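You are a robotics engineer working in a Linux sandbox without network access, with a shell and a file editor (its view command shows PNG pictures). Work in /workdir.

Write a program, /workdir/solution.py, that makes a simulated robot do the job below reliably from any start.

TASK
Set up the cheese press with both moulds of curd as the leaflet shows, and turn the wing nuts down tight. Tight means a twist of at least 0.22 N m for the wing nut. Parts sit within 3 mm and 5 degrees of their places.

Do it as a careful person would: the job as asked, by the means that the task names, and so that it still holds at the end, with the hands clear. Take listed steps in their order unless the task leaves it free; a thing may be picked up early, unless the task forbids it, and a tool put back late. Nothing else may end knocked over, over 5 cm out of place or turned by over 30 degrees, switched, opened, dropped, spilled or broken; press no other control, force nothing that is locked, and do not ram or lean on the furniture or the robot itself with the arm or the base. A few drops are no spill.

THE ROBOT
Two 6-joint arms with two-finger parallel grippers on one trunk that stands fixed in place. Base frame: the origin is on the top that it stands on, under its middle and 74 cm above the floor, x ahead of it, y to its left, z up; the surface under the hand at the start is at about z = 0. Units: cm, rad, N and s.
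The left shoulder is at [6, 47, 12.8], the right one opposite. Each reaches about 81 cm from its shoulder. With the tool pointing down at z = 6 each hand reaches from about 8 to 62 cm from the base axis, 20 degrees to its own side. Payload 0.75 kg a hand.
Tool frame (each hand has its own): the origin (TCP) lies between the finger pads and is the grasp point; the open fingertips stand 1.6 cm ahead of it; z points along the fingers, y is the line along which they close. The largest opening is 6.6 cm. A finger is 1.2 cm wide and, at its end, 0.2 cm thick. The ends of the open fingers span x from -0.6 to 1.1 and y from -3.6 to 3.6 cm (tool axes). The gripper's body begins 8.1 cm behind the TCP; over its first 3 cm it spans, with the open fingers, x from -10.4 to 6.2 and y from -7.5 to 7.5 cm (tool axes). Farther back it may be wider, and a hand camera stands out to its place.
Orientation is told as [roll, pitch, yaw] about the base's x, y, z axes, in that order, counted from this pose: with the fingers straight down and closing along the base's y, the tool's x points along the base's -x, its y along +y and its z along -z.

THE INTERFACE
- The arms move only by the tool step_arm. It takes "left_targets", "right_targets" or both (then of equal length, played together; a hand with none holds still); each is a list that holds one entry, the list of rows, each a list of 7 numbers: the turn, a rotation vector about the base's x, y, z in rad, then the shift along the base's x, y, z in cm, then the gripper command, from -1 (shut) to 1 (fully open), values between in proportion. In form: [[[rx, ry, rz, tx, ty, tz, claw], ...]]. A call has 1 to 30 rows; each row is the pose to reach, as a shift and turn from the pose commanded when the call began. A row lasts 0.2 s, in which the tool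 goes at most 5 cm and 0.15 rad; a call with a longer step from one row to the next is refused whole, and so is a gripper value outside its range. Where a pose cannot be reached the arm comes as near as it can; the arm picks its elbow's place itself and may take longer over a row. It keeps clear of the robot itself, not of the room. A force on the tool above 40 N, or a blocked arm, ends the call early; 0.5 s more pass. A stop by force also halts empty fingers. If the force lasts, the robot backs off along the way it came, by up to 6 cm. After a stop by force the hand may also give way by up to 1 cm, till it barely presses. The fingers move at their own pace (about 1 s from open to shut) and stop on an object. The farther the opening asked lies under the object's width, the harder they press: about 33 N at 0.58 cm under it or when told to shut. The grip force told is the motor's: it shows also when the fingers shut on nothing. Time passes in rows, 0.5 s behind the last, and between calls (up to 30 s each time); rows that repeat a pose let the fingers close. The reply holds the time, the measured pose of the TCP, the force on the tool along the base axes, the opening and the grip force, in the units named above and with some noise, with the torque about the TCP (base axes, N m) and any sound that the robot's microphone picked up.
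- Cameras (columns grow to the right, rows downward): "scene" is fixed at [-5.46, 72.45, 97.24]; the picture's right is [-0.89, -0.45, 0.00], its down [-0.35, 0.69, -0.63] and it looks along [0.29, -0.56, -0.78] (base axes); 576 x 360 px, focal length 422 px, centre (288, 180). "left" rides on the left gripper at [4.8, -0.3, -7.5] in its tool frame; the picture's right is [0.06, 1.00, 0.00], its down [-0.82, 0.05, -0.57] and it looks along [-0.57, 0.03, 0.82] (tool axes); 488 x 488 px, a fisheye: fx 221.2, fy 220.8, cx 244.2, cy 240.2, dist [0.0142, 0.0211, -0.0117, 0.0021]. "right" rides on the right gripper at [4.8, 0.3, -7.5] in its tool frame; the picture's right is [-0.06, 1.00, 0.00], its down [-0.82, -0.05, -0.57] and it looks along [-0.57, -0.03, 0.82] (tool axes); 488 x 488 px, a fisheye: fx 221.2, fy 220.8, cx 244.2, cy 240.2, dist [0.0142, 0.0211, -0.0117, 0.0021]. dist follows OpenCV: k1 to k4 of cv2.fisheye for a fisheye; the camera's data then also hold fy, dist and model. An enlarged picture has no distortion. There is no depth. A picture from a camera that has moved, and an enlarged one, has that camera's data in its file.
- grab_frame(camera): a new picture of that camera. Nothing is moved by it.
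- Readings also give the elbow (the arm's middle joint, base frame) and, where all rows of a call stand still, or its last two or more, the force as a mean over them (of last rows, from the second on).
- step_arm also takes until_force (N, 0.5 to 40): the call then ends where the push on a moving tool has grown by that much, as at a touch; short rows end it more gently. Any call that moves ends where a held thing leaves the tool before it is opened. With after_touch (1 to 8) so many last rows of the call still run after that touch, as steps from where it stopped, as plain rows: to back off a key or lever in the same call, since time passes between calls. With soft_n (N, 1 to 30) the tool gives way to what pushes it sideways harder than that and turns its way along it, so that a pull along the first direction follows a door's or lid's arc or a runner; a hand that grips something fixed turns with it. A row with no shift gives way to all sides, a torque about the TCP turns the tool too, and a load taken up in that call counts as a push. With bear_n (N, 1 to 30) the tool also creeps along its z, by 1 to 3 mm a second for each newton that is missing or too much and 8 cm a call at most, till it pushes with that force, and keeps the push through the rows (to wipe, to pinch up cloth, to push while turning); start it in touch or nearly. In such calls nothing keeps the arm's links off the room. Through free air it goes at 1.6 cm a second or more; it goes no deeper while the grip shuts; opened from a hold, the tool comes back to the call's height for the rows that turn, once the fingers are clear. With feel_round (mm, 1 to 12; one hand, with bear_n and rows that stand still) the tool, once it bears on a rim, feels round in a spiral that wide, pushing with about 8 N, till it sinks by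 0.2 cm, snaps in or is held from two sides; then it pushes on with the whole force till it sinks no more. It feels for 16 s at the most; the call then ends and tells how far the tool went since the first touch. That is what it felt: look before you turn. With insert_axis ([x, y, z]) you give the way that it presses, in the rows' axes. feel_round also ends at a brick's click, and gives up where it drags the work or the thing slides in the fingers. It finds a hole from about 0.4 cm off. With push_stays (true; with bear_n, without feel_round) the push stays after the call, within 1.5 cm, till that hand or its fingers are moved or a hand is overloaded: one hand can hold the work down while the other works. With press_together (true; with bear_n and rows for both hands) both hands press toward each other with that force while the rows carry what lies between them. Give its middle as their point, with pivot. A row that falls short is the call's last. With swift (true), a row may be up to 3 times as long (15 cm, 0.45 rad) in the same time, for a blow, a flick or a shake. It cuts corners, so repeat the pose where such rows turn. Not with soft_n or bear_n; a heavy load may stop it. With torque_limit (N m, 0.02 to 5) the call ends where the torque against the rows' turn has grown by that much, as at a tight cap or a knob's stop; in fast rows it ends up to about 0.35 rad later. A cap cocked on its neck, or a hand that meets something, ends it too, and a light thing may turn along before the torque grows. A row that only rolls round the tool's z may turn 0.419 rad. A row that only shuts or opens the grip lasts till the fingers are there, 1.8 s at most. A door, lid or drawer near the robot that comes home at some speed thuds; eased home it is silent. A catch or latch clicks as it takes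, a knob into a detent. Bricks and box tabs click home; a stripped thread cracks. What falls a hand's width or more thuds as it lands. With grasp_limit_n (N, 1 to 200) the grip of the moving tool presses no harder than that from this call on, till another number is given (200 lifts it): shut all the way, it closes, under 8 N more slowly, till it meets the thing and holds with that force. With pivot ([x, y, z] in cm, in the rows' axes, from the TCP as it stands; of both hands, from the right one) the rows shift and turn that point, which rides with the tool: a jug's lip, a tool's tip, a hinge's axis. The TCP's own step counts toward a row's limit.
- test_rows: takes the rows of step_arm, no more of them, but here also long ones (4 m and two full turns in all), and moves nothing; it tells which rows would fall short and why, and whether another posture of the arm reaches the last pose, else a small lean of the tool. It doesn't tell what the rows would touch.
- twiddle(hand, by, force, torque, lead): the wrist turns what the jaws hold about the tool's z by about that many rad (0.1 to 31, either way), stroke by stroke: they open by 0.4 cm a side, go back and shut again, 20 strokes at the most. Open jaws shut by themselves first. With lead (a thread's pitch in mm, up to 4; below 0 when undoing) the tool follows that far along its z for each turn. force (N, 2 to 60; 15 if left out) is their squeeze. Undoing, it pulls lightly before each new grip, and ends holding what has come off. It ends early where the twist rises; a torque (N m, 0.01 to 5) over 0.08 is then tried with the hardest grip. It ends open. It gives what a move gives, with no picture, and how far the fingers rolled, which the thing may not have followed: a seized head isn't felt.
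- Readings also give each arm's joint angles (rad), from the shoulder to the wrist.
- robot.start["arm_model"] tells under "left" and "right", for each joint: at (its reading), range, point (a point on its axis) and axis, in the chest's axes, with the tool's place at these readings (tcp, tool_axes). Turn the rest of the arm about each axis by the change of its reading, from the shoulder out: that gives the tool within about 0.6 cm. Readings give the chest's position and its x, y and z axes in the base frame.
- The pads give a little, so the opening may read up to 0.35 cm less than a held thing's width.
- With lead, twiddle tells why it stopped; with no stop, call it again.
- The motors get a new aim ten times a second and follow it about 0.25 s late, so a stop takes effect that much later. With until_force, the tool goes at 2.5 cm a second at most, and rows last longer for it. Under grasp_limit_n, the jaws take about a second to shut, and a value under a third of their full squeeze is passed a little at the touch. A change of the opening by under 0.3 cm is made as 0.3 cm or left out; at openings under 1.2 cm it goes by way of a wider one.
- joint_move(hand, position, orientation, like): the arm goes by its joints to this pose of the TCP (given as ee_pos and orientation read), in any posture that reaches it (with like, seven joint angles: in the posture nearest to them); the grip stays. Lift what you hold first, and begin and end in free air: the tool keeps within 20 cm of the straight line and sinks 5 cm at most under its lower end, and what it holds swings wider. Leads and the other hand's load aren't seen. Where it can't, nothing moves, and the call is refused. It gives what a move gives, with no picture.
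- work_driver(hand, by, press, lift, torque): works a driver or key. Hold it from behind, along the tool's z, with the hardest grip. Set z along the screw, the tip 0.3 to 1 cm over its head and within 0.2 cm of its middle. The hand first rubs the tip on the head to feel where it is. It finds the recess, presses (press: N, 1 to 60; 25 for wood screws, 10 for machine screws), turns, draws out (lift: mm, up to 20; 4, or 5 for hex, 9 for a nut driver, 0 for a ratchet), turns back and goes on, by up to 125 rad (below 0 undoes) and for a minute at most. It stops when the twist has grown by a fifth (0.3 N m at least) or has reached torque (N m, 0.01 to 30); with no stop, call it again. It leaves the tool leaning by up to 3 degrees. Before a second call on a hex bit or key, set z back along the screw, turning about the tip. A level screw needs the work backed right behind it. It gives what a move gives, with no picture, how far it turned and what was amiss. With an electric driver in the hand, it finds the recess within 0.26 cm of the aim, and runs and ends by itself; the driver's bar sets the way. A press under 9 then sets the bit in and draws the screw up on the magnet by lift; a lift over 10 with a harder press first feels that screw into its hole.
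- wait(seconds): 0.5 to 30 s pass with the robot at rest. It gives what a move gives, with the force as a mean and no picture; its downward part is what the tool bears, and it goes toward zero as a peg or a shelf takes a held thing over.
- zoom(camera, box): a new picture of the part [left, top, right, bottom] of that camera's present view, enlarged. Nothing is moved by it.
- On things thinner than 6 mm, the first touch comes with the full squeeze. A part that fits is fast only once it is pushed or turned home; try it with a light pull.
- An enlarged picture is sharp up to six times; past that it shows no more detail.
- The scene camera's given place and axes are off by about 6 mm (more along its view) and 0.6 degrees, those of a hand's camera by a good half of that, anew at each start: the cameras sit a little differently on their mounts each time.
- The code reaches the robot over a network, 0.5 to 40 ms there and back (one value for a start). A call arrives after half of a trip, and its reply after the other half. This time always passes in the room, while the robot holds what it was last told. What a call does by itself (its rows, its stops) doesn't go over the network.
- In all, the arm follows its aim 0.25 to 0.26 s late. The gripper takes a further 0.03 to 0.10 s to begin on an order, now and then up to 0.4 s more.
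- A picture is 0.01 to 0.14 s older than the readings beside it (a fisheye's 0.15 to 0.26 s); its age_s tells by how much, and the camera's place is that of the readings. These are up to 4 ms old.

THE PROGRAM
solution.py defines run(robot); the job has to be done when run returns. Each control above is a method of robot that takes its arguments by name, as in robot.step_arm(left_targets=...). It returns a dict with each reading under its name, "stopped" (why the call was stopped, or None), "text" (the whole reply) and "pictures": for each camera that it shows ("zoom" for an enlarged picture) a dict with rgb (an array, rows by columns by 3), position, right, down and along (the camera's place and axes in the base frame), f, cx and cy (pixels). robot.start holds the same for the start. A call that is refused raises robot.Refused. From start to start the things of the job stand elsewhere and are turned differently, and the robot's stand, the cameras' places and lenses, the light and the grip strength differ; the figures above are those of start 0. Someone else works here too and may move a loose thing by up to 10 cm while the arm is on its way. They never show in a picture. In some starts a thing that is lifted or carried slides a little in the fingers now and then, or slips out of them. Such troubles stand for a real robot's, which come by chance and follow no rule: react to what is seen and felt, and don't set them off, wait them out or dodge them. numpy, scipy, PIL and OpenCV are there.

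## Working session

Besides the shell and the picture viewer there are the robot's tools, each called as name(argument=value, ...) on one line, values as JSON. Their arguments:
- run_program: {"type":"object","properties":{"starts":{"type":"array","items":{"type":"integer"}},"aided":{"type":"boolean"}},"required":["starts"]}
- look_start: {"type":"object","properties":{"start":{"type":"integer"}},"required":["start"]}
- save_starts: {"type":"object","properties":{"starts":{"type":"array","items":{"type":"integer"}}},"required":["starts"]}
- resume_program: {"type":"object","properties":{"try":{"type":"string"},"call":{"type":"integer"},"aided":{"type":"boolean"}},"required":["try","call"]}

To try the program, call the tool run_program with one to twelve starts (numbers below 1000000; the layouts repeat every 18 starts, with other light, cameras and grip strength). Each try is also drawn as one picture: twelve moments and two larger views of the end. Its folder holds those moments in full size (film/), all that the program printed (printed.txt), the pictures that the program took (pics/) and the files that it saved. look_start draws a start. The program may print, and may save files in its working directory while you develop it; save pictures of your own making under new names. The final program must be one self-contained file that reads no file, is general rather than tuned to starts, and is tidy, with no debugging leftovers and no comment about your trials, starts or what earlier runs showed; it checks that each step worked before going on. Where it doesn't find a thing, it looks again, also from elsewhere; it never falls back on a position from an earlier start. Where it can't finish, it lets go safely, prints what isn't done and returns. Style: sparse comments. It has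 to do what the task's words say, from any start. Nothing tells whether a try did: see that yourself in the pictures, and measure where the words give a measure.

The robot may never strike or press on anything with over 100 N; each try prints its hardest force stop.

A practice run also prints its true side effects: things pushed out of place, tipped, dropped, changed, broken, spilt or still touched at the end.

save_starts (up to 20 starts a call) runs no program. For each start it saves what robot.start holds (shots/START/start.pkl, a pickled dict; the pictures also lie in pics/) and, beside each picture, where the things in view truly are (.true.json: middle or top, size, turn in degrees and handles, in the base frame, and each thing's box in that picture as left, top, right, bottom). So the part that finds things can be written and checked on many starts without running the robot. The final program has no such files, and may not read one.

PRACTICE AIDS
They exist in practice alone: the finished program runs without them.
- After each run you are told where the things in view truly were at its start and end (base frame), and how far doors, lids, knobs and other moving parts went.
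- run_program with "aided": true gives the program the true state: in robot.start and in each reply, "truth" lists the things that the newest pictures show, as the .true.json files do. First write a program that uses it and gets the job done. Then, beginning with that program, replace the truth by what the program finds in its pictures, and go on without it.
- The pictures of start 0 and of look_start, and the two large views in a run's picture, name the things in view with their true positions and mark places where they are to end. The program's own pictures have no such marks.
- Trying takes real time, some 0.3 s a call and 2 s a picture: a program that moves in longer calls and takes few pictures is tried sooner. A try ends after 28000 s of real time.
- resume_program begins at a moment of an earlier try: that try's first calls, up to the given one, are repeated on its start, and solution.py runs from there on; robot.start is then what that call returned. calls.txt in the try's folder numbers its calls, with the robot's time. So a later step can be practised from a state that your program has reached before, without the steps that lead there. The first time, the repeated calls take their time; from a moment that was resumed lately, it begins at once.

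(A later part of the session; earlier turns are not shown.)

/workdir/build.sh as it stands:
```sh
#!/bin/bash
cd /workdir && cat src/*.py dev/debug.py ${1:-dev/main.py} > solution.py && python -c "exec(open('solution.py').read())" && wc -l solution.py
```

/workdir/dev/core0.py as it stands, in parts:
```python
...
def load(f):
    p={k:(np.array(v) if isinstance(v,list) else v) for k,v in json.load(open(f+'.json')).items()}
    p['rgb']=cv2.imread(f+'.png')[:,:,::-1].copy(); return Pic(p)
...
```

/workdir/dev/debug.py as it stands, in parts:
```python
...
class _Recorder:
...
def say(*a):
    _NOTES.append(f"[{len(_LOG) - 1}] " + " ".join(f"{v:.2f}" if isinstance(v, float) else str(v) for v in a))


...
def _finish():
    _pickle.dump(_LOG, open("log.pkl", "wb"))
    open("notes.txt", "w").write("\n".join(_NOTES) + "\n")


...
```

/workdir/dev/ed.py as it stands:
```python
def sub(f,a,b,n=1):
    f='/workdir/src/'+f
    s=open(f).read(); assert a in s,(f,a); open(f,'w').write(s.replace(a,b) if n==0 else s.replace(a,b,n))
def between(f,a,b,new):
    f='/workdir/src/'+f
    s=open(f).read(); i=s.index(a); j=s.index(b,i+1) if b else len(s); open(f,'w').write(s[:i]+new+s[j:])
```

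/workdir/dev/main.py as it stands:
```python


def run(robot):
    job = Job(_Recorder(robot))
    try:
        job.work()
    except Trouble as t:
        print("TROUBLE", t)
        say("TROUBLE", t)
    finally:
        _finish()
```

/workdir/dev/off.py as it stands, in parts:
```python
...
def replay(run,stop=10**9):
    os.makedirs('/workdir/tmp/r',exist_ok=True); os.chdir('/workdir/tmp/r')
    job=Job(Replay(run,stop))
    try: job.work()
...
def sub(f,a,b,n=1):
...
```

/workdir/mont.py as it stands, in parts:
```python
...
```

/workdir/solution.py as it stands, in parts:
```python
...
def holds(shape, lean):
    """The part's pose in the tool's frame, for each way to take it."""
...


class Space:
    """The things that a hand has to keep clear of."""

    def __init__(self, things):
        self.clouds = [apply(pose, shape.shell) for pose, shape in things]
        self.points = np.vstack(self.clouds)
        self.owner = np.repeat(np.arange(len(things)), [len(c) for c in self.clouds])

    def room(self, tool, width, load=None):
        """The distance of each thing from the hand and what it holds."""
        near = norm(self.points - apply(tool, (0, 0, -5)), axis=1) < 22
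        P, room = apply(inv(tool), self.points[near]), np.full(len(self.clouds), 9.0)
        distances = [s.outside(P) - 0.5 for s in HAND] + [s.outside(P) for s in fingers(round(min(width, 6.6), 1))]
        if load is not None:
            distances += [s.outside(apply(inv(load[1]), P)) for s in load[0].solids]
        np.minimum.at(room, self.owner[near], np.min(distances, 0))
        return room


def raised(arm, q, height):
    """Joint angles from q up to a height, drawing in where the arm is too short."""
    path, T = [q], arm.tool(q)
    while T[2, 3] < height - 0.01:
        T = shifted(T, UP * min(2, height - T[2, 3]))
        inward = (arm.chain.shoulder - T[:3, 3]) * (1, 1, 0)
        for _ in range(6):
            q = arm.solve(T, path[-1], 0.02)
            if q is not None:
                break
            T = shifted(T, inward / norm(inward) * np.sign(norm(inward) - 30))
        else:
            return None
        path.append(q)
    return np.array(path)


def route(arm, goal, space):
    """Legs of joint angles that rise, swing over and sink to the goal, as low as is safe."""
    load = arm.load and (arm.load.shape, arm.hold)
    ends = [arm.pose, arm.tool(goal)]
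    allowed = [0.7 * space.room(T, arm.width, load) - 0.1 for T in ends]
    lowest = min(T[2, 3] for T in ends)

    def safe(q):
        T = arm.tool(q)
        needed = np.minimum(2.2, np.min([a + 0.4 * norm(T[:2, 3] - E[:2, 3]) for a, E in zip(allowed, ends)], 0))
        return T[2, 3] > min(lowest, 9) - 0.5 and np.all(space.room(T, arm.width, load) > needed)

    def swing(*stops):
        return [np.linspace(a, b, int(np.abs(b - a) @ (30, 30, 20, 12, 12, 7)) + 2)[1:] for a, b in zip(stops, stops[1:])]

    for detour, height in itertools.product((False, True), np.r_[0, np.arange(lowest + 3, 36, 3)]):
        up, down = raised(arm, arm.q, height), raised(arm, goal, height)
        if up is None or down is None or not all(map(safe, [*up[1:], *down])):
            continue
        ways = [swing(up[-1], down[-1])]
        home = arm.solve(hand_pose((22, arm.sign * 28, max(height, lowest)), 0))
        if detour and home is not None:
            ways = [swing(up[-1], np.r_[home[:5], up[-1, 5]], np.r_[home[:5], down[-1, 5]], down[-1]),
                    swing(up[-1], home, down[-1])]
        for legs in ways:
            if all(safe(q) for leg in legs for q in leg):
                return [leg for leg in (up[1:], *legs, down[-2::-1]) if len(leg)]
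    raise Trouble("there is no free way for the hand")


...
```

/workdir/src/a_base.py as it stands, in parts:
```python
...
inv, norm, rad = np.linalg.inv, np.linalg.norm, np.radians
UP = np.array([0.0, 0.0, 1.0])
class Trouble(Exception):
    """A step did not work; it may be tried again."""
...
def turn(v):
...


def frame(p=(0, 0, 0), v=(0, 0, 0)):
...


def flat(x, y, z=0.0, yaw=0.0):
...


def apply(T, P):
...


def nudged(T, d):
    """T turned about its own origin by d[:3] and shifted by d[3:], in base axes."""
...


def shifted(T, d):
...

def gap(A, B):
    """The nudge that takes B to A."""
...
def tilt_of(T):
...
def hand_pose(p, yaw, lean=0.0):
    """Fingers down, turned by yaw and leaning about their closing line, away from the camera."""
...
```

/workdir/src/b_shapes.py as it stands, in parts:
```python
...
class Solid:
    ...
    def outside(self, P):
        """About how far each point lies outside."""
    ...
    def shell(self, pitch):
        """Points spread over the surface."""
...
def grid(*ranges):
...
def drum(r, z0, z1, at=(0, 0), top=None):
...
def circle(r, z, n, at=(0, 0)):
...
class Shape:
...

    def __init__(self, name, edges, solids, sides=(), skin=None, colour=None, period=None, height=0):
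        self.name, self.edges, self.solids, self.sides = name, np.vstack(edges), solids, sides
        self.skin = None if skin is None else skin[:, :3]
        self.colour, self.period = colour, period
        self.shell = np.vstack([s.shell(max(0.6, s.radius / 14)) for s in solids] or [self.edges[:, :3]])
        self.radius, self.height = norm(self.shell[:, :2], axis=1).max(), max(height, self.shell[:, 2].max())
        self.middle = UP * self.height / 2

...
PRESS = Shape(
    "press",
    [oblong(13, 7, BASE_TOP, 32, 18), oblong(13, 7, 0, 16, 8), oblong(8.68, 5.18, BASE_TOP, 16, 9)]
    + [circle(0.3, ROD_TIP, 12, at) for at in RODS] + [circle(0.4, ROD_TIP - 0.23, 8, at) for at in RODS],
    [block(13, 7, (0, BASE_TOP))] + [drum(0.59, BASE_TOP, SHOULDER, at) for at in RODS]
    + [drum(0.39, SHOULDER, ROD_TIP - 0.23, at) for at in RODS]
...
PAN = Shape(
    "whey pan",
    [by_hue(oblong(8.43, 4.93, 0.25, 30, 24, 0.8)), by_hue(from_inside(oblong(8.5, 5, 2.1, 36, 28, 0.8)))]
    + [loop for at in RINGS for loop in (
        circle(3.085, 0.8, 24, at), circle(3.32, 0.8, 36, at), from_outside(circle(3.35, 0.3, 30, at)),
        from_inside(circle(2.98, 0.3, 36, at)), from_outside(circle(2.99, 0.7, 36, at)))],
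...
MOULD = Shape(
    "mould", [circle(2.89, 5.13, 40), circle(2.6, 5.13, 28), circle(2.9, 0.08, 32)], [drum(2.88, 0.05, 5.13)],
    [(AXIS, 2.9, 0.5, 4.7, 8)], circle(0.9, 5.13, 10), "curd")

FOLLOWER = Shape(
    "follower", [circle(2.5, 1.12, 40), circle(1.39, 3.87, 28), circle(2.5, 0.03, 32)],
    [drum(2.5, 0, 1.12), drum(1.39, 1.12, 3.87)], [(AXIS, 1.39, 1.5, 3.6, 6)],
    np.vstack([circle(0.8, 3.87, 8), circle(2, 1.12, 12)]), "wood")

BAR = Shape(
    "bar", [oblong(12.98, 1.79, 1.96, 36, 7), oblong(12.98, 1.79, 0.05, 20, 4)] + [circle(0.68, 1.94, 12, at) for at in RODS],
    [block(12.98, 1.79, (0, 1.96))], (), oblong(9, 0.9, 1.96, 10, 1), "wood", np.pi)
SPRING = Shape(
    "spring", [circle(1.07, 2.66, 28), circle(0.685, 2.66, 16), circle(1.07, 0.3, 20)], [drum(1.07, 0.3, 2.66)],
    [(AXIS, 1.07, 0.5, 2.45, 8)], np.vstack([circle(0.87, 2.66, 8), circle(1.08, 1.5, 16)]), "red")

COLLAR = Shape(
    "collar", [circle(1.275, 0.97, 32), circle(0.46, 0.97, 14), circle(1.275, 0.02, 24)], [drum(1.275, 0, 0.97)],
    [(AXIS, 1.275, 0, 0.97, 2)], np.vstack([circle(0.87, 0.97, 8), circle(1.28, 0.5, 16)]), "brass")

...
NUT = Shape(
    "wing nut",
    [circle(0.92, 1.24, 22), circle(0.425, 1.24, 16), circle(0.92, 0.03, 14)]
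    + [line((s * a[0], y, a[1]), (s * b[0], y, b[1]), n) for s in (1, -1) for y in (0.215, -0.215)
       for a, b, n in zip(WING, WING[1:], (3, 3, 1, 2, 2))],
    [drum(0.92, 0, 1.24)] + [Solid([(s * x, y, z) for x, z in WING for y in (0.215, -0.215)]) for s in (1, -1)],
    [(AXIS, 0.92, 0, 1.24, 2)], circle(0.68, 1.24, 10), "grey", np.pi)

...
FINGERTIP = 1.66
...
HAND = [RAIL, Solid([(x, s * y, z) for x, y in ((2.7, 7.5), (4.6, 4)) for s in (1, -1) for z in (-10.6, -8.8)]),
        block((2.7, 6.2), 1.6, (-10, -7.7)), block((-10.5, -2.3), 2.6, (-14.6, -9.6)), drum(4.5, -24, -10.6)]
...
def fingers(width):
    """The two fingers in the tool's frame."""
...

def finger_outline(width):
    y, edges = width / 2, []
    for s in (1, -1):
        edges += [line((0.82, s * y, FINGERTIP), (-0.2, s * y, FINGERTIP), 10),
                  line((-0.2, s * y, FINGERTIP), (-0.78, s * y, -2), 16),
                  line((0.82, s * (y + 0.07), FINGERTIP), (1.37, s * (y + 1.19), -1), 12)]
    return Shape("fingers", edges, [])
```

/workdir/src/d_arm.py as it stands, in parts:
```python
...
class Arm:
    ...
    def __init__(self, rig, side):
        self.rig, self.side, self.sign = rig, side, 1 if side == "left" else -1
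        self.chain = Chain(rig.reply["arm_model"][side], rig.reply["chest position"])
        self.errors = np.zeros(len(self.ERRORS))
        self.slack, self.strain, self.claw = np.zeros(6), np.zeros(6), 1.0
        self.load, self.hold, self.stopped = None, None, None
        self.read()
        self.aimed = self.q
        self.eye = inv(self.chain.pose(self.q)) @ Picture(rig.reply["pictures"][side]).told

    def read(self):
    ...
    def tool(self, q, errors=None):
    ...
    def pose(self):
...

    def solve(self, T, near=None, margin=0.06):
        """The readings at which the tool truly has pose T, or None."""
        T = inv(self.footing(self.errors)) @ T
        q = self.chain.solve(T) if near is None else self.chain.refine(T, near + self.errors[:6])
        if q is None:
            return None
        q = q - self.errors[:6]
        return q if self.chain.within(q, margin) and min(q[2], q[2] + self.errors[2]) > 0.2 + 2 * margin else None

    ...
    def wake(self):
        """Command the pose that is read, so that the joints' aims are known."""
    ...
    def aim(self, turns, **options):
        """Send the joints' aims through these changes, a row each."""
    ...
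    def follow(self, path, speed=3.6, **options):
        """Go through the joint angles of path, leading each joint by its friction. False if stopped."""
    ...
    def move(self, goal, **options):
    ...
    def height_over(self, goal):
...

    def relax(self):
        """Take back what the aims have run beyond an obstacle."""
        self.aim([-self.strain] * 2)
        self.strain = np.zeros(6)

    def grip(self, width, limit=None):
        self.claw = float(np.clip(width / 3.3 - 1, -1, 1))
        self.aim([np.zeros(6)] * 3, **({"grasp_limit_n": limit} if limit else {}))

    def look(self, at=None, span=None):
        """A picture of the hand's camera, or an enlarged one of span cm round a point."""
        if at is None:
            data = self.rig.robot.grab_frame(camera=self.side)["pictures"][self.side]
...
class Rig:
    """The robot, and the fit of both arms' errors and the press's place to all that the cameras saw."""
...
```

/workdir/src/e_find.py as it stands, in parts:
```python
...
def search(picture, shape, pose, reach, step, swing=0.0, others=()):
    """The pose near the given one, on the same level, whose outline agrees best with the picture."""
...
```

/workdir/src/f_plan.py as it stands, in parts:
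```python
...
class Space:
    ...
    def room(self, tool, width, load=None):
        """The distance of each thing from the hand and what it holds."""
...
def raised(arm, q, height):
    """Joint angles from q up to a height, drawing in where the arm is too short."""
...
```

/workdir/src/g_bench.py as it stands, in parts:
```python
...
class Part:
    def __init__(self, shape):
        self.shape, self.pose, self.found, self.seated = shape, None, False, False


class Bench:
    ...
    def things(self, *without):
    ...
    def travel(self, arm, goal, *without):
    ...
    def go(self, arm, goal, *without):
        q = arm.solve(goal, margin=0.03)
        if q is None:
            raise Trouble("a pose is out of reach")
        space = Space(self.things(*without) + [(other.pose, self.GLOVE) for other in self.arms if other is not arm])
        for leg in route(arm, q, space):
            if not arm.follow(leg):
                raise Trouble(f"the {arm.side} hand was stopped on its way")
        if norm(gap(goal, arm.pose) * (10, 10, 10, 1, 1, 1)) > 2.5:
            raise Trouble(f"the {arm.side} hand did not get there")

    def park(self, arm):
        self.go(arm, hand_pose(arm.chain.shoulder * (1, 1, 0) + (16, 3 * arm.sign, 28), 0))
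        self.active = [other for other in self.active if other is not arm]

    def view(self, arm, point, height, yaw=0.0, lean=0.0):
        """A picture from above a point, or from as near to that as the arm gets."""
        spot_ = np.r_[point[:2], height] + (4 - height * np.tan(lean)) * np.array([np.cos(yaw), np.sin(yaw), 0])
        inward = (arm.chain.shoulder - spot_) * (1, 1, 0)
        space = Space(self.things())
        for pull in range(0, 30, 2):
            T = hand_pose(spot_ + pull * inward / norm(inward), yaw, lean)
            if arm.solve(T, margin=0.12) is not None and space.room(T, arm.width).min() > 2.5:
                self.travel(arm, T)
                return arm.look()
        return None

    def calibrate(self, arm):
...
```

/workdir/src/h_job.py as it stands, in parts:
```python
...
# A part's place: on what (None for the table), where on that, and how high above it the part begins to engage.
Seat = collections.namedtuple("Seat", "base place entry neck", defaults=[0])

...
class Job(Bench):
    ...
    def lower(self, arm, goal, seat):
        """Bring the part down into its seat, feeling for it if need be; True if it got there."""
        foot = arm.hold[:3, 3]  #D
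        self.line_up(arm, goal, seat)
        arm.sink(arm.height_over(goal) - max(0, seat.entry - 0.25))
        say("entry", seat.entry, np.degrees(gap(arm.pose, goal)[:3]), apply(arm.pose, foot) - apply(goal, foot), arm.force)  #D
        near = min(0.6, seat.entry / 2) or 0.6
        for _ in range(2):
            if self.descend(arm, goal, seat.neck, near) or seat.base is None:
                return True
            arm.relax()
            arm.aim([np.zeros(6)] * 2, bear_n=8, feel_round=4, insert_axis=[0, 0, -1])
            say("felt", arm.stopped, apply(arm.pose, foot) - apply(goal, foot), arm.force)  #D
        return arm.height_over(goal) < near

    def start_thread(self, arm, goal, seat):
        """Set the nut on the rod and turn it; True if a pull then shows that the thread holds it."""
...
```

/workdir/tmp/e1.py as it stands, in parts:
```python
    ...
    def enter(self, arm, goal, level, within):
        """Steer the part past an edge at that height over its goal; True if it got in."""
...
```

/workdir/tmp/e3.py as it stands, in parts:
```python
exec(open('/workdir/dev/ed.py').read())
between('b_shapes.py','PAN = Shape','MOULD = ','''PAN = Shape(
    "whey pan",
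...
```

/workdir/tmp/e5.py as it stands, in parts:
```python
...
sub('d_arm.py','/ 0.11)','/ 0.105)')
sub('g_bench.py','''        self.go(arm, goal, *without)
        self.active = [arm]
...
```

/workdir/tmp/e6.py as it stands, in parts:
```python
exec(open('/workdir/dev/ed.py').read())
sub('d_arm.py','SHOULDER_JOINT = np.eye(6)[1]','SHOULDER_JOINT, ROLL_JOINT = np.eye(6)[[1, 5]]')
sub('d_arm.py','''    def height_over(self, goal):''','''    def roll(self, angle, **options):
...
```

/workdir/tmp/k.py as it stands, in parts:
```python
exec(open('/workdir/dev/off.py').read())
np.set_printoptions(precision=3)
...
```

```bash
cd /workdir && cat > dev/c6.py <<'E'


def run(robot):
    rec = _Recorder(robot)
    rig = Rig(rec)
    arm = rig.arms[1]
    out = []
    try:
        arm.wake()
        arm.move(hand_pose((26, -44, 16), 0))
        base = arm.chain.pose(arm.aimed)
        first = True
        for r, z, lean in itertools.product((11, 13, 15, 17, 19), (1.9,), (0, -0.35, 0.35)):
            for yaw in np.arange(-6, 7) * 0.5:
                T = hand_pose(arm.chain.shoulder * (1, 1, 0) + (r * np.cos(0.5), r * np.sin(0.5), z), yaw + 0.5, lean)
                q = arm.solve(T)
                if q is None:
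                    continue
                rows = [[*map(float, gap(X, base)), 1] for X in (hand_pose((26, -44, 16), yaw + 0.5), shifted(T, UP * 8), T)]
                reply = rec.test_rows(right_targets=[rows])
                if first: say(list(reply)); first = False
                out.append((r, z, lean, yaw, q, reply["text"]))
        _pickle.dump(out, open("out.pkl", "wb"))
    finally:
        _finish()
E
./build.sh dev/c6.py; python - <<'E'
exec(open('/workdir/dev/off.py').read())
import traceback
job=replay('018_start130')
tb=job.tb
while tb.tb_next: tb=tb.tb_next
v=tb.tb_frame.f_locals
arm=v['arm'];print(arm.chain.range.T)
print(v['ends'][0][:3,3],v['ends'][1][:3,3],v['allowed'],[s.name for p,s in job.things()])
for h in (0,8,14,20,26):
    up,down=raised(arm,arm.q,h),raised(arm,v['goal'],h)
    print(h,up is not None and [v['safe'](q) for q in up],down is not None and [v['safe'](q) for q in down])
print(v['space'].room(arm.tool(down[3]),arm.width,v['load']))
E
```

```text
1602 solution.py
ended Trouble('there is no free way for the hand')
[[-3.05 -1.82  0.03 -3.05 -1.83 -3.05]
 [ 3.05  1.22  3.11  3.05  2.2   3.05]]
[16.46 22.25  4.36] [25.04 -5.66 11.13] [array([4.93, 4.08, 6.2 , 6.2 , 3.16, 2.74, 1.4 , 1.94, 6.2 , 6.2 , 6.2 , 6.2 , 6.2 , 6.2 , 6.2 ]), array([5.27, 1.11, 6.2 , 6.2 , 6.2 , 6.2 , 6.2 , 6.2 , 6.2 , 6.2 , 6.2 , 6.2 , 6.2 , 6.2 , 6.2 ])] ['stand', 'press', 'leaflet', 'bar', 'follower', 'follower', 'mould', 'mould', 'spring', 'spring', 'collar', 'collar', 'wing nut', 'wing nut']
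0 [np.True_] [np.True_]
8 [np.True_, np.True_, np.True_] [np.True_]
14 [np.True_, np.True_, np.True_, np.True_, np.True_, np.True_] [np.True_, np.True_, np.True_]
20 [np.True_, np.True_, np.True_, np.True_, np.True_, np.True_, np.True_, np.True_, np.True_] [np.True_, np.True_, np.True_, np.False_, np.False_, np.False_]
26 [np.True_, np.True_, np.True_, np.True_, np.True_, np.True_, np.True_, np.True_, np.True_, np.True_, np.True_, np.True_] [np.True_, np.True_, np.True_, np.False_, np.False_, np.True_, np.True_, np.True_, np.True_]
[9.   0.85 9.   9.   9.   9.   9.   9.   9.   9.   9.   9.   9.   9.   9.  ]
```

run_program(starts=[0], aided=true)

```text
start 0: the program ran to its end; ended at 4 s after 177 calls; force stops 0; side effects: none; picture: runs/019_start0/film.png
truly, at the start (base frame, cm): whey pan middle [8.5, 16.8, 1.2], turned -119.0 degrees; press bar middle [39.6, -27.9, 1.0], turned -117.0 degrees; cheese mould middle [40.9, 9.5, 2.6], turned -82.0 degrees; follower middle [32.0, 40.7, 2.0], turned -88.0 degrees; press spring middle [15.0, -23.0, 1.5], turned -104.0 degrees; spring collar middle [7.4, -18.5, 0.5], turned -107.0 degrees; cheese mould middle [26.7, 29.3, 2.6], turned -77.0 degrees; follower middle [21.6, 46.3, 2.0], turned -92.0 degrees; press spring middle [24.3, -23.1, 1.5], turned -100.0 degrees; spring collar middle [25.7, -32.0, 0.5], turned -130.0 degrees; wing nut middle [14.4, -35.8, 1.3], turned -85.0 degrees; wing nut middle [20.9, -42.4, 1.3], turned -88.0 degrees; leaflet middle [50.7, 38.3, 13.3], turned -96.0 degrees; water jug middle [63.0, -50.0, 10.5], turned -75.0 degrees
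truly, at the end (base frame, cm): whey pan middle [8.5, 16.8, 1.2], turned -119.0 degrees; press bar middle [39.6, -27.9, 1.0], turned -117.0 degrees; cheese mould middle [40.9, 9.5, 2.6], turned -82.0 degrees; follower middle [32.0, 40.7, 2.0], turned -88.0 degrees; press spring middle [15.0, -23.0, 1.5], turned -104.0 degrees; spring collar middle [7.4, -18.5, 0.5], turned -107.0 degrees; cheese mould middle [26.7, 29.3, 2.6], turned -77.0 degrees; follower middle [21.6, 46.3, 2.0], turned -92.0 degrees; press spring middle [24.3, -23.1, 1.5], turned -100.0 degrees; spring collar middle [25.7, -32.0, 0.5], turned -130.0 degrees; wing nut middle [14.4, -35.8, 1.3], turned -85.0 degrees; wing nut middle [20.9, -42.4, 1.3], turned -88.0 degrees; leaflet middle [50.7, 38.3, 13.3], turned -96.0 degrees; water jug middle [63.0, -50.0, 10.5], turned -75.0 degrees
```

```bash
cd /workdir && cat runs/019_start0/notes.txt; python - <<'E'
import pickle,collections,re,numpy as np
np.set_printoptions(precision=2,suppress=True,linewidth=200)
o=pickle.load(open('/workdir/runs/019_start0/out.pkl','rb'))
c=collections.Counter(re.sub(r'[\d.]+','#',x[5]) for x in o)
for k,v in c.most_common(6): print(v,k)
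for lean in (0,-0.35,0.35):
    for r in (11,13,15,17,19):
        print(lean,r,[ (float(x[3]),'ok' if 'short' not in x[5] or 'No row' in x[5] else 'X') for x in o if x[0]==r and x[2]==lean][:0],''.join('.' if re.search('all|no row',x[5].lower()[:30]) else 'X' for x in o if x[0]==r and x[2]==lean), [x[4] for x in o if x[0]==r and x[2]==lean][6:7])
E
```

```text
[3] ['stopped', 'text', 'right hand would fall short', 'truth', 'pictures']
65 right hand would fall short: row #, # (row #: the arm would meet the robot's body; short by # cm and # rad; no clear posture reaches the last pose from here)
44 every row is in reach
24 right hand would fall short: row # (row #: the arm would meet the robot's body; short by # cm and # rad; no clear posture reaches the last pose from here; it does with the tool turned by [-#, #, #] rad about the base axes)
17 right hand would fall short: row # (row #: the arm would meet the robot's body; short by # cm and # rad; no clear posture reaches the last pose from here)
11 right hand would fall short: row # (row #: the arm would meet the robot's body; short by # cm and # rad; no clear posture reaches the last pose from here; it does with the tool turned by [-#, #, -#] rad about the base axes)
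5 right hand would fall short: row # (row #: the arm would meet the robot's body; short by # cm and # rad; no clear posture reaches the last pose from here; it does with the tool turned by [#, #, #] rad about the base axes)
0 11 [] ........... [array([ 0.5 , -0.61,  2.86, -0.  ,  0.89, -0.5 ])]
0 13 [] ........... [array([ 0.5 , -0.51,  2.81, -0.  ,  0.84, -0.5 ])]
0 15 [] .....X..... [array([ 0.5 , -0.41,  2.75, -0.  ,  0.81, -0.5 ])]
0 17 [] ....XXX...X [array([ 0.5 , -0.33,  2.69, -0.  ,  0.79, -0.5 ])]
0 19 [] XXXXXXXXXXX [array([ 0.5 , -0.26,  2.63, -0.  ,  0.77, -0.5 ])]
-0.35 11 [] ............. [array([ 0.5 , -0.25,  2.68,  0.  ,  1.06, -0.  ])]
-0.35 13 [] ......X...... [array([ 0.5 , -0.19,  2.62,  0.  ,  1.06, -0.  ])]
-0.35 15 [] .....XXX..... [array([ 0.5 , -0.12,  2.55,  0.  ,  1.07, -0.  ])]
-0.35 17 [] ....XXXX..... [array([ 0.5 , -0.07,  2.48,  0.  ,  1.07, -0.  ])]
-0.35 19 [] ..XXXXXXXX... [array([ 0.5 , -0.01,  2.41,  0.  ,  1.09, -0.  ])]
0.35 11 [] ........... [array([-0.08, -0.9 ,  3.01,  0.4 ,  0.9 , -1.31])]
0.35 13 [] ........... [array([ 0.06, -0.76,  2.97,  0.41,  0.76, -1.22])]
0.35 15 [] X.........X [array([ 0.15, -0.63,  2.93,  0.43,  0.66, -1.17])]
0.35 17 [] X.........X [array([ 0.21, -0.52,  2.88,  0.45,  0.59, -1.14])]
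0.35 19 [] XXX.X.X.XXX [array([ 0.25, -0.43,  2.82,  0.47,  0.54, -1.13])]
```

```bash
cd /workdir && cat > dev/c6.py <<'E'


def run(robot):
    rec = _Recorder(robot)
    rig = Rig(rec)
    out = []
    rnd = np.random.default_rng(1)
    try:
        for arm in rig.arms[::-1]:
            arm.wake()
            arm.move(hand_pose((26, 44 * arm.sign, 16), 0))
            base = arm.chain.pose(arm.aimed)
            n = 0
            while n < (650 if arm.sign < 0 else 350):
                b = -arm.sign * rnd.uniform(-0.3, 1.9)
                d = np.array([np.cos(b), np.sin(b), 0])
                z = rnd.choice([2, 2, rnd.uniform(2, 28)])
                centre = n % 5 == 0
                p = np.r_[rnd.uniform(2, 16), rnd.uniform(-6, 20) * arm.sign, z] if centre else arm.chain.shoulder * (1, 1, 0) + rnd.uniform(10, 21) * d + UP * z
                if centre: d = np.array([1., 0, 0])
                T = hand_pose(p, b + rnd.uniform(-2.6, 2.6) * rnd.choice([0.4, 1]), rnd.choice([0, rnd.uniform(-0.7, 0.5)]))
                q = arm.solve(T)
                if q is None or arm.solve(shifted(T, 12 * d)) is None:
                    continue
                claw = float(rnd.choice([-0.3, 1]))
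                rows = [[*map(float, gap(X, base)), claw] for X in (shifted(T, 12 * d), T)]
                try:
                    reply = rec.test_rows(**{arm.side + "_targets": [rows]})
                except robot.Refused:
                    continue
                out.append((arm.side, centre, T, claw, q, reply["text"])); n += 1
        _pickle.dump(out, open("out.pkl", "wb"))
    finally:
        _finish()
E
./build.sh dev/c6.py
```

```text
1611 solution.py
```

run_program(starts=[0], aided=true)

```text
start 0: the program ran to its end; ended at 16 s after 1004 calls; force stops 0; side effects: none; picture: runs/020_start0/film.png
truly, at the start (base frame, cm): whey pan middle [8.5, 16.8, 1.2], turned -119.0 degrees; press bar middle [39.6, -27.9, 1.0], turned -117.0 degrees; cheese mould middle [40.9, 9.5, 2.6], turned -82.0 degrees; follower middle [32.0, 40.7, 2.0], turned -88.0 degrees; press spring middle [15.0, -23.0, 1.5], turned -104.0 degrees; spring collar middle [7.4, -18.5, 0.5], turned -107.0 degrees; cheese mould middle [26.7, 29.3, 2.6], turned -77.0 degrees; follower middle [21.6, 46.3, 2.0], turned -92.0 degrees; press spring middle [24.3, -23.1, 1.5], turned -100.0 degrees; spring collar middle [25.7, -32.0, 0.5], turned -130.0 degrees; wing nut middle [14.4, -35.8, 1.3], turned -85.0 degrees; wing nut middle [20.9, -42.4, 1.3], turned -88.0 degrees; leaflet middle [50.7, 38.3, 13.3], turned -96.0 degrees; water jug middle [63.0, -50.0, 10.5], turned -75.0 degrees
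truly, at the end (base frame, cm): whey pan middle [8.5, 16.8, 1.2], turned -119.0 degrees; press bar middle [39.6, -27.9, 1.0], turned -117.0 degrees; cheese mould middle [40.9, 9.5, 2.6], turned -82.0 degrees; follower middle [32.0, 40.7, 2.0], turned -88.0 degrees; press spring middle [15.0, -23.0, 1.5], turned -104.0 degrees; spring collar middle [7.4, -18.5, 0.5], turned -107.0 degrees; cheese mould middle [26.7, 29.3, 2.6], turned -77.0 degrees; follower middle [21.6, 46.3, 2.0], turned -92.0 degrees; press spring middle [24.3, -23.1, 1.5], turned -100.0 degrees; spring collar middle [25.7, -32.0, 0.5], turned -130.0 degrees; wing nut middle [14.4, -35.8, 1.3], turned -85.0 degrees; wing nut middle [20.9, -42.4, 1.3], turned -88.0 degrees; leaflet middle [50.7, 38.3, 13.3], turned -96.0 degrees; water jug middle [63.0, -50.0, 10.5], turned -75.0 degrees
```

```bash
cd /workdir && cat > dev/t19.py <<'E'
exec(open('/workdir/dev/off.py').read())
import re
o=pickle.load(open('/workdir/runs/020_start0/out.pkl','rb'))
bad=np.array([bool(re.search(r'short: row (1, )?2',x[5])) for x in o]); cen=np.array([x[1] for x in o])
print(collections.Counter((x[1],re.sub(r'[\d.]+','#',x[5])[:75].replace('right','').replace('left','')) for x in o).most_common(8))
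P=np.vstack([s.shell(0.7) for s in HAND[:4]+fingers(6.6)]+[drum(4.5,-20,-10.6).shell(1)])
for c,name in ((False,'base'),(True,'centre')):
    best=[]
    for top in (6,8,10,12,14,16,20,30,50):
        d=[]
        for x in o:
            if x[1]!=c: continue
            W=apply(x[2],P)-((6,47*(1 if x[0]=='left' else -1),0) if not c else (-1,0,0))
            d.append(np.hypot(norm(W[:,:2],axis=1),(W[:,2]-top).clip(0)).min())
        d=np.array(d);b=bad[cen==c]
        ths=np.arange(0,16,0.1);e=[((d<t)!=b).sum() for t in ths]
        print(name,top,len(d),b.sum(),'best thr',ths[np.argmin(e)].round(1),min(e),'max bad',np.sort(d[b])[-4:],'min good',np.sort(d[~b])[:4])
E
python dev/t19.py
```

```text
[((False, 'every row is in reach'), 434), ((False, " hand would fall short: row # (row #: the arm would meet the robot's b"), 228), ((True, 'every row is in reach'), 152), ((False, " hand would fall short: row # (row #: the arm would meet the robot's bo"), 98), ((True, " hand would fall short: row # (row #: the arm would meet the robot's b"), 29), ((False, ' hand would fall short: row #, # (row #: joint # at its end (# is at t'), 25), ((False, ' hand would fall short: row #, # (row #: joint # at its end (# is at th'), 12), ((True, " hand would fall short: row # (row #: the arm would meet the robot's bo"), 8)]
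base 6 800 363 best thr 10.5 60 max bad [19.79 21.39 24.01 24.97] min good [8.23 8.25 8.69 8.7 ]
base 8 800 363 best thr 9.9 70 max bad [18.15 19.64 22.71 23.62] min good [7.54 7.57 7.79 7.81]
base 10 800 363 best thr 9.5 82 max bad [16.6  17.94 21.53 22.36] min good [6.13 6.99 7.09 7.24]
base 12 800 363 best thr 9.5 87 max bad [15.14 16.29 20.47 21.19] min good [4.18 5.89 5.94 6.2 ]
base 14 800 363 best thr 8.7 100 max bad [13.8  14.74 19.54 20.15] min good [2.33 4.81 5.   5.43]
base 16 800 363 best thr 9.8 113 max bad [12.82 13.3  18.7  19.26] min good [1.05 3.69 4.58 4.75]
base 20 800 363 best thr 9.5 125 max bad [12.62 12.82 17.08 18.02] min good [0.14 3.28 3.38 3.92]
base 30 800 363 best thr 8.9 158 max bad [12.46 12.62 12.82 15.96] min good [0.14 1.76 2.01 2.09]
base 50 800 363 best thr 8.7 163 max bad [12.46 12.62 12.82 13.94] min good [0.14 0.59 1.16 1.76]
centre 6 200 48 best thr 4.6 14 max bad [15.09 15.31 16.23 17.1 ] min good [4.67 4.75 4.84 4.92]
centre 8 200 48 best thr 4.0 12 max bad [14.61 14.69 14.9  15.2 ] min good [3.56 4.03 4.29 4.44]
centre 10 200 48 best thr 3.8 9 max bad [13.09 13.33 14.55 14.77] min good [3.13 3.96 4.01 4.07]
centre 12 200 48 best thr 3.8 10 max bad [11.51 11.71 14.55 14.7 ] min good [3.13 3.62 4.01 4.07]
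centre 14 200 48 best thr 3.8 12 max bad [ 9.75 10.53 14.55 14.7 ] min good [3.13 3.2  3.25 3.62]
centre 16 200 48 best thr 3.4 13 max bad [ 8.09  9.58 14.55 14.7 ] min good [2.22 2.46 2.6  3.13]
centre 20 200 48 best thr 3.8 12 max bad [ 7.24  7.81 14.55 14.7 ] min good [1.75 2.19 2.2  2.32]
centre 30 200 48 best thr 3.4 14 max bad [ 4.57  7.24 14.55 14.7 ] min good [1.75 2.06 2.08 2.19]
centre 50 200 48 best thr 3.4 20 max bad [ 4.57  7.24 14.55 14.7 ] min good [0.39 1.52 1.75 1.98]
```

```bash
cd /workdir && cat > dev/t19.py <<'E'
exec(open('/workdir/dev/off.py').read())
import re
from scipy.optimize import minimize
o=[x for x in pickle.load(open('/workdir/runs/020_start0/out.pkl','rb')) if 'at its end' not in x[5]]
print(collections.Counter(re.sub(r'[\d.]+','#',x[5]).split(': ',2)[-1][:40] for x in o))
for c in (False,True):
    O=[x for x in o if x[1]==c]
    bad=np.array([bool(re.search(r'short: row (1, )?2',x[5])) for x in O])
    Ts=np.array([x[2] for x in O]); C=np.array([(6,47*(1 if x[0]=='left' else -1),0) if not c else (0,0,0) for x in O])
    claw=np.array([x[3] for x in O])
    def dist(p):
        dx,top,yr,zr,xr,rr,xc,zc,rc,xh,zh,rh,zf,rf,zw,rw=p
        S=np.array([(xr,yr,zr),(xr,-yr,zr),(xr,0,zr),(xc,0,zc),(xh,0,zh),(0,0,zf),(0,0,zw)]);R=np.array([rr,rr,rr,rc,rh,rf,rw])
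        W=np.einsum('nij,kj->nki',Ts[:,:3,:3],S)+Ts[:,None,:3,3]-C[:,None]-(dx,0,0)
        return np.hypot(norm(W[...,:2],axis=2),(W[...,2]-top).clip(0))-R
    p0=np.array([0,6 if not c else 40,6,-9,0,12,4,-9,11,-8,-12,12,0,11,-18,12.]); 
    if c: p0[[5,8,11,13,15]]-=6
    def loss(p):
        d=dist(p); m=-np.log(np.exp(-d*3).sum(1))/3
        return np.logaddexp(0,np.where(bad,m,-m)/0.3).sum()+0.01*((p-p0)**2).sum()
    r=minimize(loss,p0,method='Powell');r=minimize(loss,r.x)
    D=dist(r.x);d=D.min(1)
    print(len(O),bad.sum(),r.fun,r.x,((d<0)!=bad).sum(),np.sort(d[bad])[-5:],np.sort(d[~bad])[:5],np.bincount(D.argmin(1)[bad]))
E
python dev/t19.py
```

```text
Counter({'every row is in reach': 586, "the arm would meet the robot's body; sho": 366})
763 326 56.644952460204735 [  0.06   4.38   4.87  -5.2    0.34  13.53  11.81 -10.63   8.01  -4.23  -1.12  12.83   0.35  12.69 -18.    12.  ] 20 [0.34 0.63 0.66 0.8  1.51] [-0.64 -0.51 -0.4  -0.4  -0.4 ] [134 136  12  10  12  22]
189 37 8.57714279218896 [ -0.85  27.57   5.18 -14.79   0.34   6.47   6.03  -8.34   2.75 -10.3  -15.95   4.8    2.01   7.56 -17.63   5.08] 1 [-0.46 -0.43 -0.22 -0.05  0.31] [0.22 0.24 0.35 0.37 0.37] [14  6  1  2  3 11]
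```

```bash
cd /workdir && cat > dev/t19.py <<'E'
exec(open('/workdir/dev/off.py').read())
import re
from scipy.optimize import minimize
o=[x for x in pickle.load(open('/workdir/runs/020_start0/out.pkl','rb')) if 'at its end' not in x[5]]
O=[x for x in o if not x[1]]
bad=np.array([bool(re.search(r'short: row (1, )?2',x[5])) for x in O])
Ts=np.array([x[2] for x in O]); C=np.array([(6,47*(1 if x[0]=='left' else -1),0) for x in O]); claw=np.array([x[3] for x in O])
groups=[s.corners for s in HAND[:4]]+[np.vstack([s.corners for s in fingers(6.6)]),np.vstack([s.corners for s in fingers(2.3)])]
groups=[np.vstack([(a+b)/2 for a in g for b in g]) for g in groups]
RZ=[]
for g in groups:
    W=np.einsum('nij,kj->nki',Ts[:,:3,:3],np.unique(g.round(2),axis=0))+Ts[:,None,:3,3]-C[:,None]
    RZ.append((norm(W[...,:2],axis=2),W[...,2]))
for mode in ('open','claw'):
    def dist(p):
        D=[(np.hypot(r,(z-p[0]).clip(0)*p[1])-R).min(1) for (r,z),R in zip(RZ,p[2:])]
        if mode=='claw': D[4]=np.where(claw>0,D[4],D[5])
        return np.array(D[:5]).T
    p0=np.array([6,1,10,10,10,10,10,10.])
    def loss(p):
        m=-np.log(np.exp(-dist(p)*5).sum(1))/5
        return np.logaddexp(0,np.where(bad,m,-m)/0.3).sum()+0.01*((p-p0)**2).sum()
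    r=minimize(loss,p0)
    D=dist(r.x);d=D.min(1)
    print(mode,r.fun,r.x,((d<0)!=bad).sum(),np.sort(d[bad])[-8:],np.sort(d[~bad])[:8],np.bincount(D.argmin(1)[bad]))
for i in np.flatnonzero(bad&(d>0.5)): print(norm((Ts[i,:2,3]-C[i,:2])),Ts[i,2,3],O[i][4],D[i],O[i][5][-120:-50])
E
python dev/t19.py
```

```text
open 51.96486252550905 [ 7.44  2.96  9.58 10.24 10.22  9.61 10.95 10.  ] 17 [0.19 0.21 0.28 0.36 0.43 0.57 0.68 3.66] [-0.61 -0.44 -0.42 -0.38 -0.27 -0.22 -0.17  0.02] [  0   1  29   0 296]
claw 66.66946711173915 [ 5.9   1.36 11.21 11.43  8.29  9.84 11.06 11.49] 27 [0.55 0.56 0.61 0.73 0.77 1.09 1.11 1.12] [-0.81 -0.41 -0.33 -0.31 -0.23 -0.19 -0.16 -0.09] [ 50  32   0   0 244]
16.544855015976186 2.0 [ 0.79 -0.26  2.64 -0.16  0.89 -0.71] [0.61 1.06 6.1  8.81 0.93]  posture reaches the last pose from here; it does with the tool turned
13.787778023627503 8.602281507142823 [ 0.63 -0.46  2.53  0.09  1.31  0.32] [ 7.89  8.25 10.18 13.38  0.73] posture reaches the last pose from here; it does with the tool turned 
16.372979971139685 2.0 [ 0.09 -0.36  2.71 -0.    0.8  -0.58] [1.21 0.89 3.42 9.04 0.55] r posture reaches the last pose from here; it does with the tool turne
17.322688556632592 2.0 [ 1.64 -0.44  2.78  0.05  0.65 -0.23] [3.09 1.09 2.21 9.75 2.82]  posture reaches the last pose from here; it does with the tool turned
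12.745343068997052 12.087129543920824 [-0.1  -0.81  2.73  0.62  1.55  1.03] [ 3.8   9.21 12.87  3.21  1.11] osture reaches the last pose from here; it does with the tool turned b
18.3951018401399 2.0 [ 0.24 -0.45  2.8  -0.18  0.56  0.52] [2.71 0.56 2.38 9.57 2.75] osture reaches the last pose from here; it does with the tool turned b
14.850648952528426 2.0 [-0.33 -0.09  2.56  0.26  1.1   0.36] [1.89 2.44 6.27 9.14 0.77] osture reaches the last pose from here; it does with the tool turned b
13.890194530270339 9.150451173416343 [ 1.5  -0.67  2.61 -0.    1.2  -1.49] [ 5.35  6.19 11.03 11.19  1.12] ar posture reaches the last pose from here; it does with the tool turn
```

```bash
cd /workdir && cp -r src tmp/src_018 && cat > src/f_plan.py <<'E'


# ---------------------------------------------------------------- planning

# Height of the fingertips on the part, its width there, the spare opening, the squeeze, and where and how it is taken.
Grip = collections.namedtuple("Grip", "tip width spare force y yaw", defaults=(0, 0))
BY_WINGS = Grip(0.8, 4.32, 1.4, 30, 0, np.pi / 2)
GRIPS = {PAN: [Grip(1.0, 0.28, 1.8, 30, 4.84, yaw) for yaw in (0, np.pi)], MOULD: [Grip(3.1, 5.8, 0.8, 20)],
         FOLLOWER: [Grip(2.5, 2.8, 1.8, 30)], BAR: [Grip(0.45, 3.6, 2.0, 40)], SPRING: [Grip(1.2, 2.15, 1.8, 20)],
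         COLLAR: [Grip(0.2, 2.55, 1.8, 30)],
         NUT: [BY_WINGS] + [Grip(0.25, 1.84, 1.6, 30, 0, yaw) for yaw in (0, 0.5, -0.5)]}
RELEASE, LOOK = 0.9, 3.5
# A part's place: on what (None for the table), where on that, and how high above it the part begins to engage
# and to be guided.
Seat = collections.namedtuple("Seat", "base place entry neck", defaults=(0, 0))
Plan = collections.namedtuple("Plan", "cost arm grip hold take", defaults=[None] * 4)


def hold_of(shape, grip, lean):
    """The part's pose in the tool's frame."""
    pad = frame((0 if grip is BY_WINGS else 0.25, 0, FINGERTIP - 0.5))
    height = grip.tip + 0.5 * (abs(np.cos(lean)) + abs(np.sin(lean)))
    return pad @ inv(hand_pose((0, grip.y, height), grip.yaw, lean))


def lowest(pose, solids):
    return min(apply(pose, solid.corners)[:, 2].min() for solid in solids)


def depth_round(shape, pose, tool, width):
    """How far the fingers reach down past the part's top."""
    return apply(pose, shape.shell)[:, 2].max() - lowest(tool, fingers(round(width, 1)))


def screwed(shape, seat):
    return shape is NUT and seat.base is PRESS


def as_set(shape, hold, seat):
    """The hold to aim by. A nut is set on with the hand upright; on the table a part may rock the last bit by itself."""
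    lean = np.pi - tilt_of(hold)
    spare = lean if screwed(shape, seat) else min(shape.rocks, lean - rad(30)) if seat.base is None else 0
    if spare <= 1e-3:
        return hold
    axis = np.cross(hold[:3, 2], -UP)
    level = nudged(hold, np.r_[spare * axis / norm(axis), 0, 0, 0])
    return level if screwed(shape, seat) else level @ frame(UP * lowest(inv(level) @ hold, shape.solids))


class Space:
    """The things that a hand has to keep clear of."""

    def __init__(self, things):
        self.clouds = [apply(pose, shape.shell) for pose, shape in things]
        self.points = np.vstack(self.clouds)
        self.owner = np.repeat(np.arange(len(things)), [len(c) for c in self.clouds])

    def room(self, tool, width, load=None):
        """The distance of each thing, and of the table, from the hand and what it holds."""
        near = norm(self.points - apply(tool, (0, 0, -5)), axis=1) < 22
        P, room = apply(inv(tool), self.points[near]), np.full(len(self.clouds) + 1, 9.0)
        distances = [s.outside(P) - 0.5 for s in HAND] + [s.outside(P) for s in fingers(round(min(width, 6.6), 1))]
        room[-1] = lowest(tool, HAND) - 0.7
        if load is not None:
            distances += [s.outside(apply(inv(load[1]), P)) for s in load[0].solids]
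            room[-1] = min(room[-1], lowest(tool @ load[1], load[0].solids))
        np.minimum.at(room, self.owner[near], np.min(distances, 0))
        return room

    def free_places(self, shape):
        """Poses at which the part could stand on the table, each with the free margin round it."""
        P = np.unique(self.points[self.points[:, 2] < 12, :2].round(), axis=0)
        half = np.abs(shape.shell[:, :2]).max(0) if shape.radius > 4 else np.zeros(2)
        yaws = np.arange(8) * np.pi / 8 if shape.period else [0]
        for x, y, yaw in grid(range(9, 47, 3), range(-33, 34, 3), yaws):
            local = (P - (x, y)) @ turn(UP * yaw)[:2, :2]
            margin = norm((np.abs(local) - half).clip(0), axis=1).min() - shape.radius * (shape.radius < 4)
            if margin > 1.5 and x - abs(turn(UP * yaw)[0, :2]) @ half > 3:
                yield flat(x, y, 0, yaw), margin


def raised(arm, q, height):
    """Joint angles from q up to a height, drawing in where the arm is too short."""
    path, T = [q], arm.tool(q)
    while T[2, 3] < height - 0.01:
        T = shifted(T, UP * min(2, height - T[2, 3]))
        inward = (arm.chain.shoulder - T[:3, 3]) * (1, 1, 0)
        for _ in range(6):
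            q = arm.solve(T, path[-1], 0.02)
            if q is not None:
                break
            T = shifted(T, inward / norm(inward) * np.sign(norm(inward) - 30))
        else:
            return None
        path.append(q)
    return np.array(path)


def route(arm, goal, space):
    """Legs of joint angles that rise, swing over and sink to the goal, as low as is safe."""
    load = arm.load and (arm.load.shape, arm.hold)
    ends = [arm.pose, arm.tool(goal)]
    allowed = [np.minimum(room - 0.1, 0.7 * room - 0.1) for room in (space.room(T, arm.width, load) for T in ends)]
    floor = min(T[2, 3] for T in ends)

    def safe(q):
        T = arm.tool(q)
        away = [norm(T[:2, 3] - E[:2, 3]) for E in ends]
        needed = np.minimum(2.2, np.min([a + 0.4 * d for a, d in zip(allowed, away)], 0))
        return (T[2, 3] > min(floor, 9) - 0.5 and (arm.off_base(T) > 0 or min(away) < 1)
                and np.all(space.room(T, arm.width, load) > needed))

    def detours(start, end, height):
        yield []
        side = [arm.solve(shifted(arm.tool(q), 11 * turn(UP * angle)[:, 0]), q)
                for q in (end, start) for angle in np.arange(8) * np.pi / 4]
        yield from sorted(([q] for q in side if q is not None), key=lambda via: norm(via[0] - start) + norm(via[0] - end))
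        home = arm.solve(hand_pose((24, arm.sign * 28, max(height, floor)), 0))
        if home is not None:
            yield [np.r_[home[:5], start[5]], np.r_[home[:5], end[5]]]
            yield [home]

    for winding, height in itertools.product((False, True), np.r_[0, np.arange(floor + 3, 36, 3)]):
        up, down = raised(arm, arm.q, height), raised(arm, goal, height)
        if up is None or down is None or not all(map(safe, [*up[1:], *down[1:]])):
            continue
        low_with_load = load and height < floor + 10
        for vias in detours(up[-1], down[-1], height) if winding or low_with_load else [[]]:
            stops = [up[-1], *vias, down[-1]]
            legs = [np.linspace(a, b, int(np.abs(b - a) @ (30, 30, 20, 12, 12, 7)) + 2)[1:] for a, b in zip(stops, stops[1:])]
            if all(safe(q) for start in (2, 0, 1, 3) for leg in legs for q in leg[start::4]):
                return [leg for leg in (up[1:], *legs, down[-2::-1]) if len(leg)]
    raise Trouble("there is no free way for the hand")


def stance(arm, space, pose, period, hold, width, rise, shunned, roll=0.0):
    """The cost and tool pose of the best way to stand at a part's pose, with room to rise from there."""
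    options = []
    for yaw in np.arange(0, 6.2, period or np.pi / 12):
        T = pose @ flat(0, 0, 0, yaw) @ inv(hold)
        if T[2, 2] > -0.5 or abs(T[2, 1]) > 0.45 or arm.off_base(T) < 0.5:
            continue
        top = arm.solve(shifted(T, UP * rise), margin=0.09)
        q = None if top is None else arm.solve(T, top, 0.09)
        if q is not None and min(q[2], top[2]) > 0.5:
            cost = ((np.pi - tilt_of(T)) / 0.35) ** 2 + (T[2, 1] / 0.15) ** 2 + 0.05 * (q[5] - roll) ** 2 + q[3] ** 2
            cost += 0.15 / (min(q[2], top[2]) - 0.2) ** 2 + 0.5 / arm.off_base(T) ** 2
            cost += sum(4 for other, S in shunned if other is arm and norm(gap(T, S) * (4, 4, 4, 1, 1, 1)) < 2.5)
            options.append((cost, T))
    best = (np.inf, None)
    for cost, T in sorted(options, key=lambda option: option[0]):
        if cost < best[0]:
            room = np.min([space.room(shifted(T, UP * z), width) for z in np.linspace(0, rise, 4)], 0)
            cost += np.sum((0.8 / (room + 0.1)) ** 2) if room.min() > 0.12 else np.inf
            best = min(best, (cost, T), key=lambda option: option[0])
    return best


def takings(arms, space, shape, pose, shunned, leans=(0, 10, -10, 20, -20, 30, -30, 40)):
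    """The ways to take a part, the best first."""
    plans = []
    if tilt_of(pose) > 0.5:
        leans = [side * (np.degrees(tilt_of(pose)) - lean) for side in (1, -1) for lean in (0, 15, 30, 38, 46, 54)]
    for arm, grip, lean in itertools.product(arms, GRIPS[shape], leans):
        hold, width = hold_of(shape, grip, rad(lean)), grip.width + grip.spare
        cost, T = stance(arm, space, pose, shape.period, hold, width, shape.height - grip.tip + LOOK - 1, shunned)
        if T is not None:
            take = shifted(T, UP * max(0, 0.15 - lowest(T, fingers(round(width, 1)))))
            plans.append(Plan(cost + (shape is NUT and grip is not BY_WINGS), arm, grip, inv(take) @ T @ hold, take))
    return sorted(plans, key=lambda p: p.cost)


def giving(arm, space, shape, grip, hold, seat, place, shunned):
    """The cost and tool pose of the best way to put a held part in a seat."""
    if screwed(shape, seat) and (grip is not BY_WINGS or tilt_of(hold) < rad(173) or norm(hold[:2, 3]) > 0.3):
        return np.inf, None
    return stance(arm, space, place, None if screwed(shape, seat) else shape.period, as_set(shape, hold, seat),
                  grip.width + RELEASE, seat.entry + LOOK, shunned, -2.4 * screwed(shape, seat))


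def cheapest(plans, space, shape, seat, place, shunned, limit=np.inf):
    """The best of these ways to take a part, counting what it costs to put it in the seat."""
    best = Plan(limit)
    for p in plans:
        if p.cost < best.cost:
            cost = p.cost + giving(p.arm, space, shape, p.grip, p.hold, seat, place, shunned)[0]
            best = min(best, p._replace(cost=cost), key=lambda option: option.cost)
    return best


def handy(places, arms, *points):
    """The free places, ordered by how well they suit these arms and lie on the way between the points."""
    def cost(place):
        pose, margin = place
        reaches = [norm(pose[:2, 3] - arm.chain.shoulder[:2]) for arm in arms]
        return (sum(max(0, r - 44) ** 2 / 60 + max(0, 26 - r) ** 2 / 16 for r in reaches) + 8 / margin ** 2
                + 0.03 * sum(norm(pose[:2, 3] - point[:2]) for point in points))
    return [pose for pose, _ in sorted(places, key=cost)]
E
cat > tmp/e7.py <<'E'
exec(open('/workdir/dev/ed.py').read())
sub('b_shapes.py','colour=None, period=None, height=0):','colour=None, period=None, height=0, rocks=0.0):')
sub('b_shapes.py','self.colour, self.period = colour, period','self.colour, self.period, self.rocks = colour, period, rocks')
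sub('b_shapes.py','''circle(0.9, 5.13, 10), "curd")''','''circle(0.9, 5.13, 10), "curd", rocks=0.35)''')
sub('b_shapes.py','''circle(2, 1.12, 12)]), "wood")''','''circle(2, 1.12, 12)]), "wood", rocks=0.65)''')
sub('b_shapes.py','''circle(1.08, 1.5, 16)]), "red")''','''circle(1.08, 1.5, 16)]), "red", rocks=0.2)''')
sub('b_shapes.py','''circle(1.28, 0.5, 16)]), "brass")''','''circle(1.28, 0.5, 16)]), "brass", rocks=0.7)''')
sub('b_shapes.py','''"grey", np.pi)''','''"grey", np.pi, rocks=0.4)''')
sub('b_shapes.py','''def finger_outline(width):''','''OPEN_HAND = np.vstack([solid.shell(1.5) for solid in HAND[:4] + fingers(6.6)])


def finger_outline(width):''')
sub('d_arm.py','''    def solve(self, T, near=None, margin=0.06):''','''    def off_base(self, T):
        """How far the hand keeps from the zone round the arm's foot that the robot will not enter."""
        P = apply(T, OPEN_HAND)
        return np.hypot(norm(P[:, :2] - self.chain.shoulder[:2], axis=1), 3 * (P[:, 2] - 7.5).clip(0)).min() - 11.2

    def solve(self, T, near=None, margin=0.06):''')
sub('d_arm.py','self.load, self.hold, self.stopped = None, None, None','self.load = self.grasp = self.hold = self.stopped = None')
between('d_arm.py','    def relax(self):','    def grip(self','''    def relax(self):
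        """Take back what the aims have run ahead of the joints."""
        self.aim([-self.strain - self.slack] * 2)
        self.strain, self.slack = np.zeros(6), np.zeros(6)

    def rise(self, height):
        goal = shifted(self.pose, UP * height)
        for _ in range(3):
            if self.height_over(goal) < -0.4:
                self.move(goal, speed=1.5)

''')
between('g_bench.py','        for leg in route(arm, q, space):','    def park(self','''        for _ in range(2):
            if not all(arm.follow(leg) for leg in route(arm, q, space)):
                raise Trouble(f"the {arm.side} hand was stopped on its way")
            if norm(gap(goal, arm.pose) * (10, 10, 10, 1, 1, 1)) < 2:
                return
            arm.wake()
        raise Trouble(f"the {arm.side} hand did not get there")

''')
sub('g_bench.py','self.shape, self.pose, self.found, self.seated = shape, None, False, False','self.shape, self.pose = shape, None\n        self.found = self.seated = self.astray = False')
sub('g_bench.py','''                self.travel(arm, T)
                return arm.look()''','''                self.travel(arm, T)
                if arm.claw < 1:
                    arm.grip(6.6)
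                return arm.look()''')
E
python tmp/e7.py; sed -n '/def sight_seat/,/def line_up/p' src/h_job.py | head -3
```

```text
    def sight_seat(self, arm, seat):
        """The seat's pose as this hand's camera sees it from here."""
        if seat.base is None:
```

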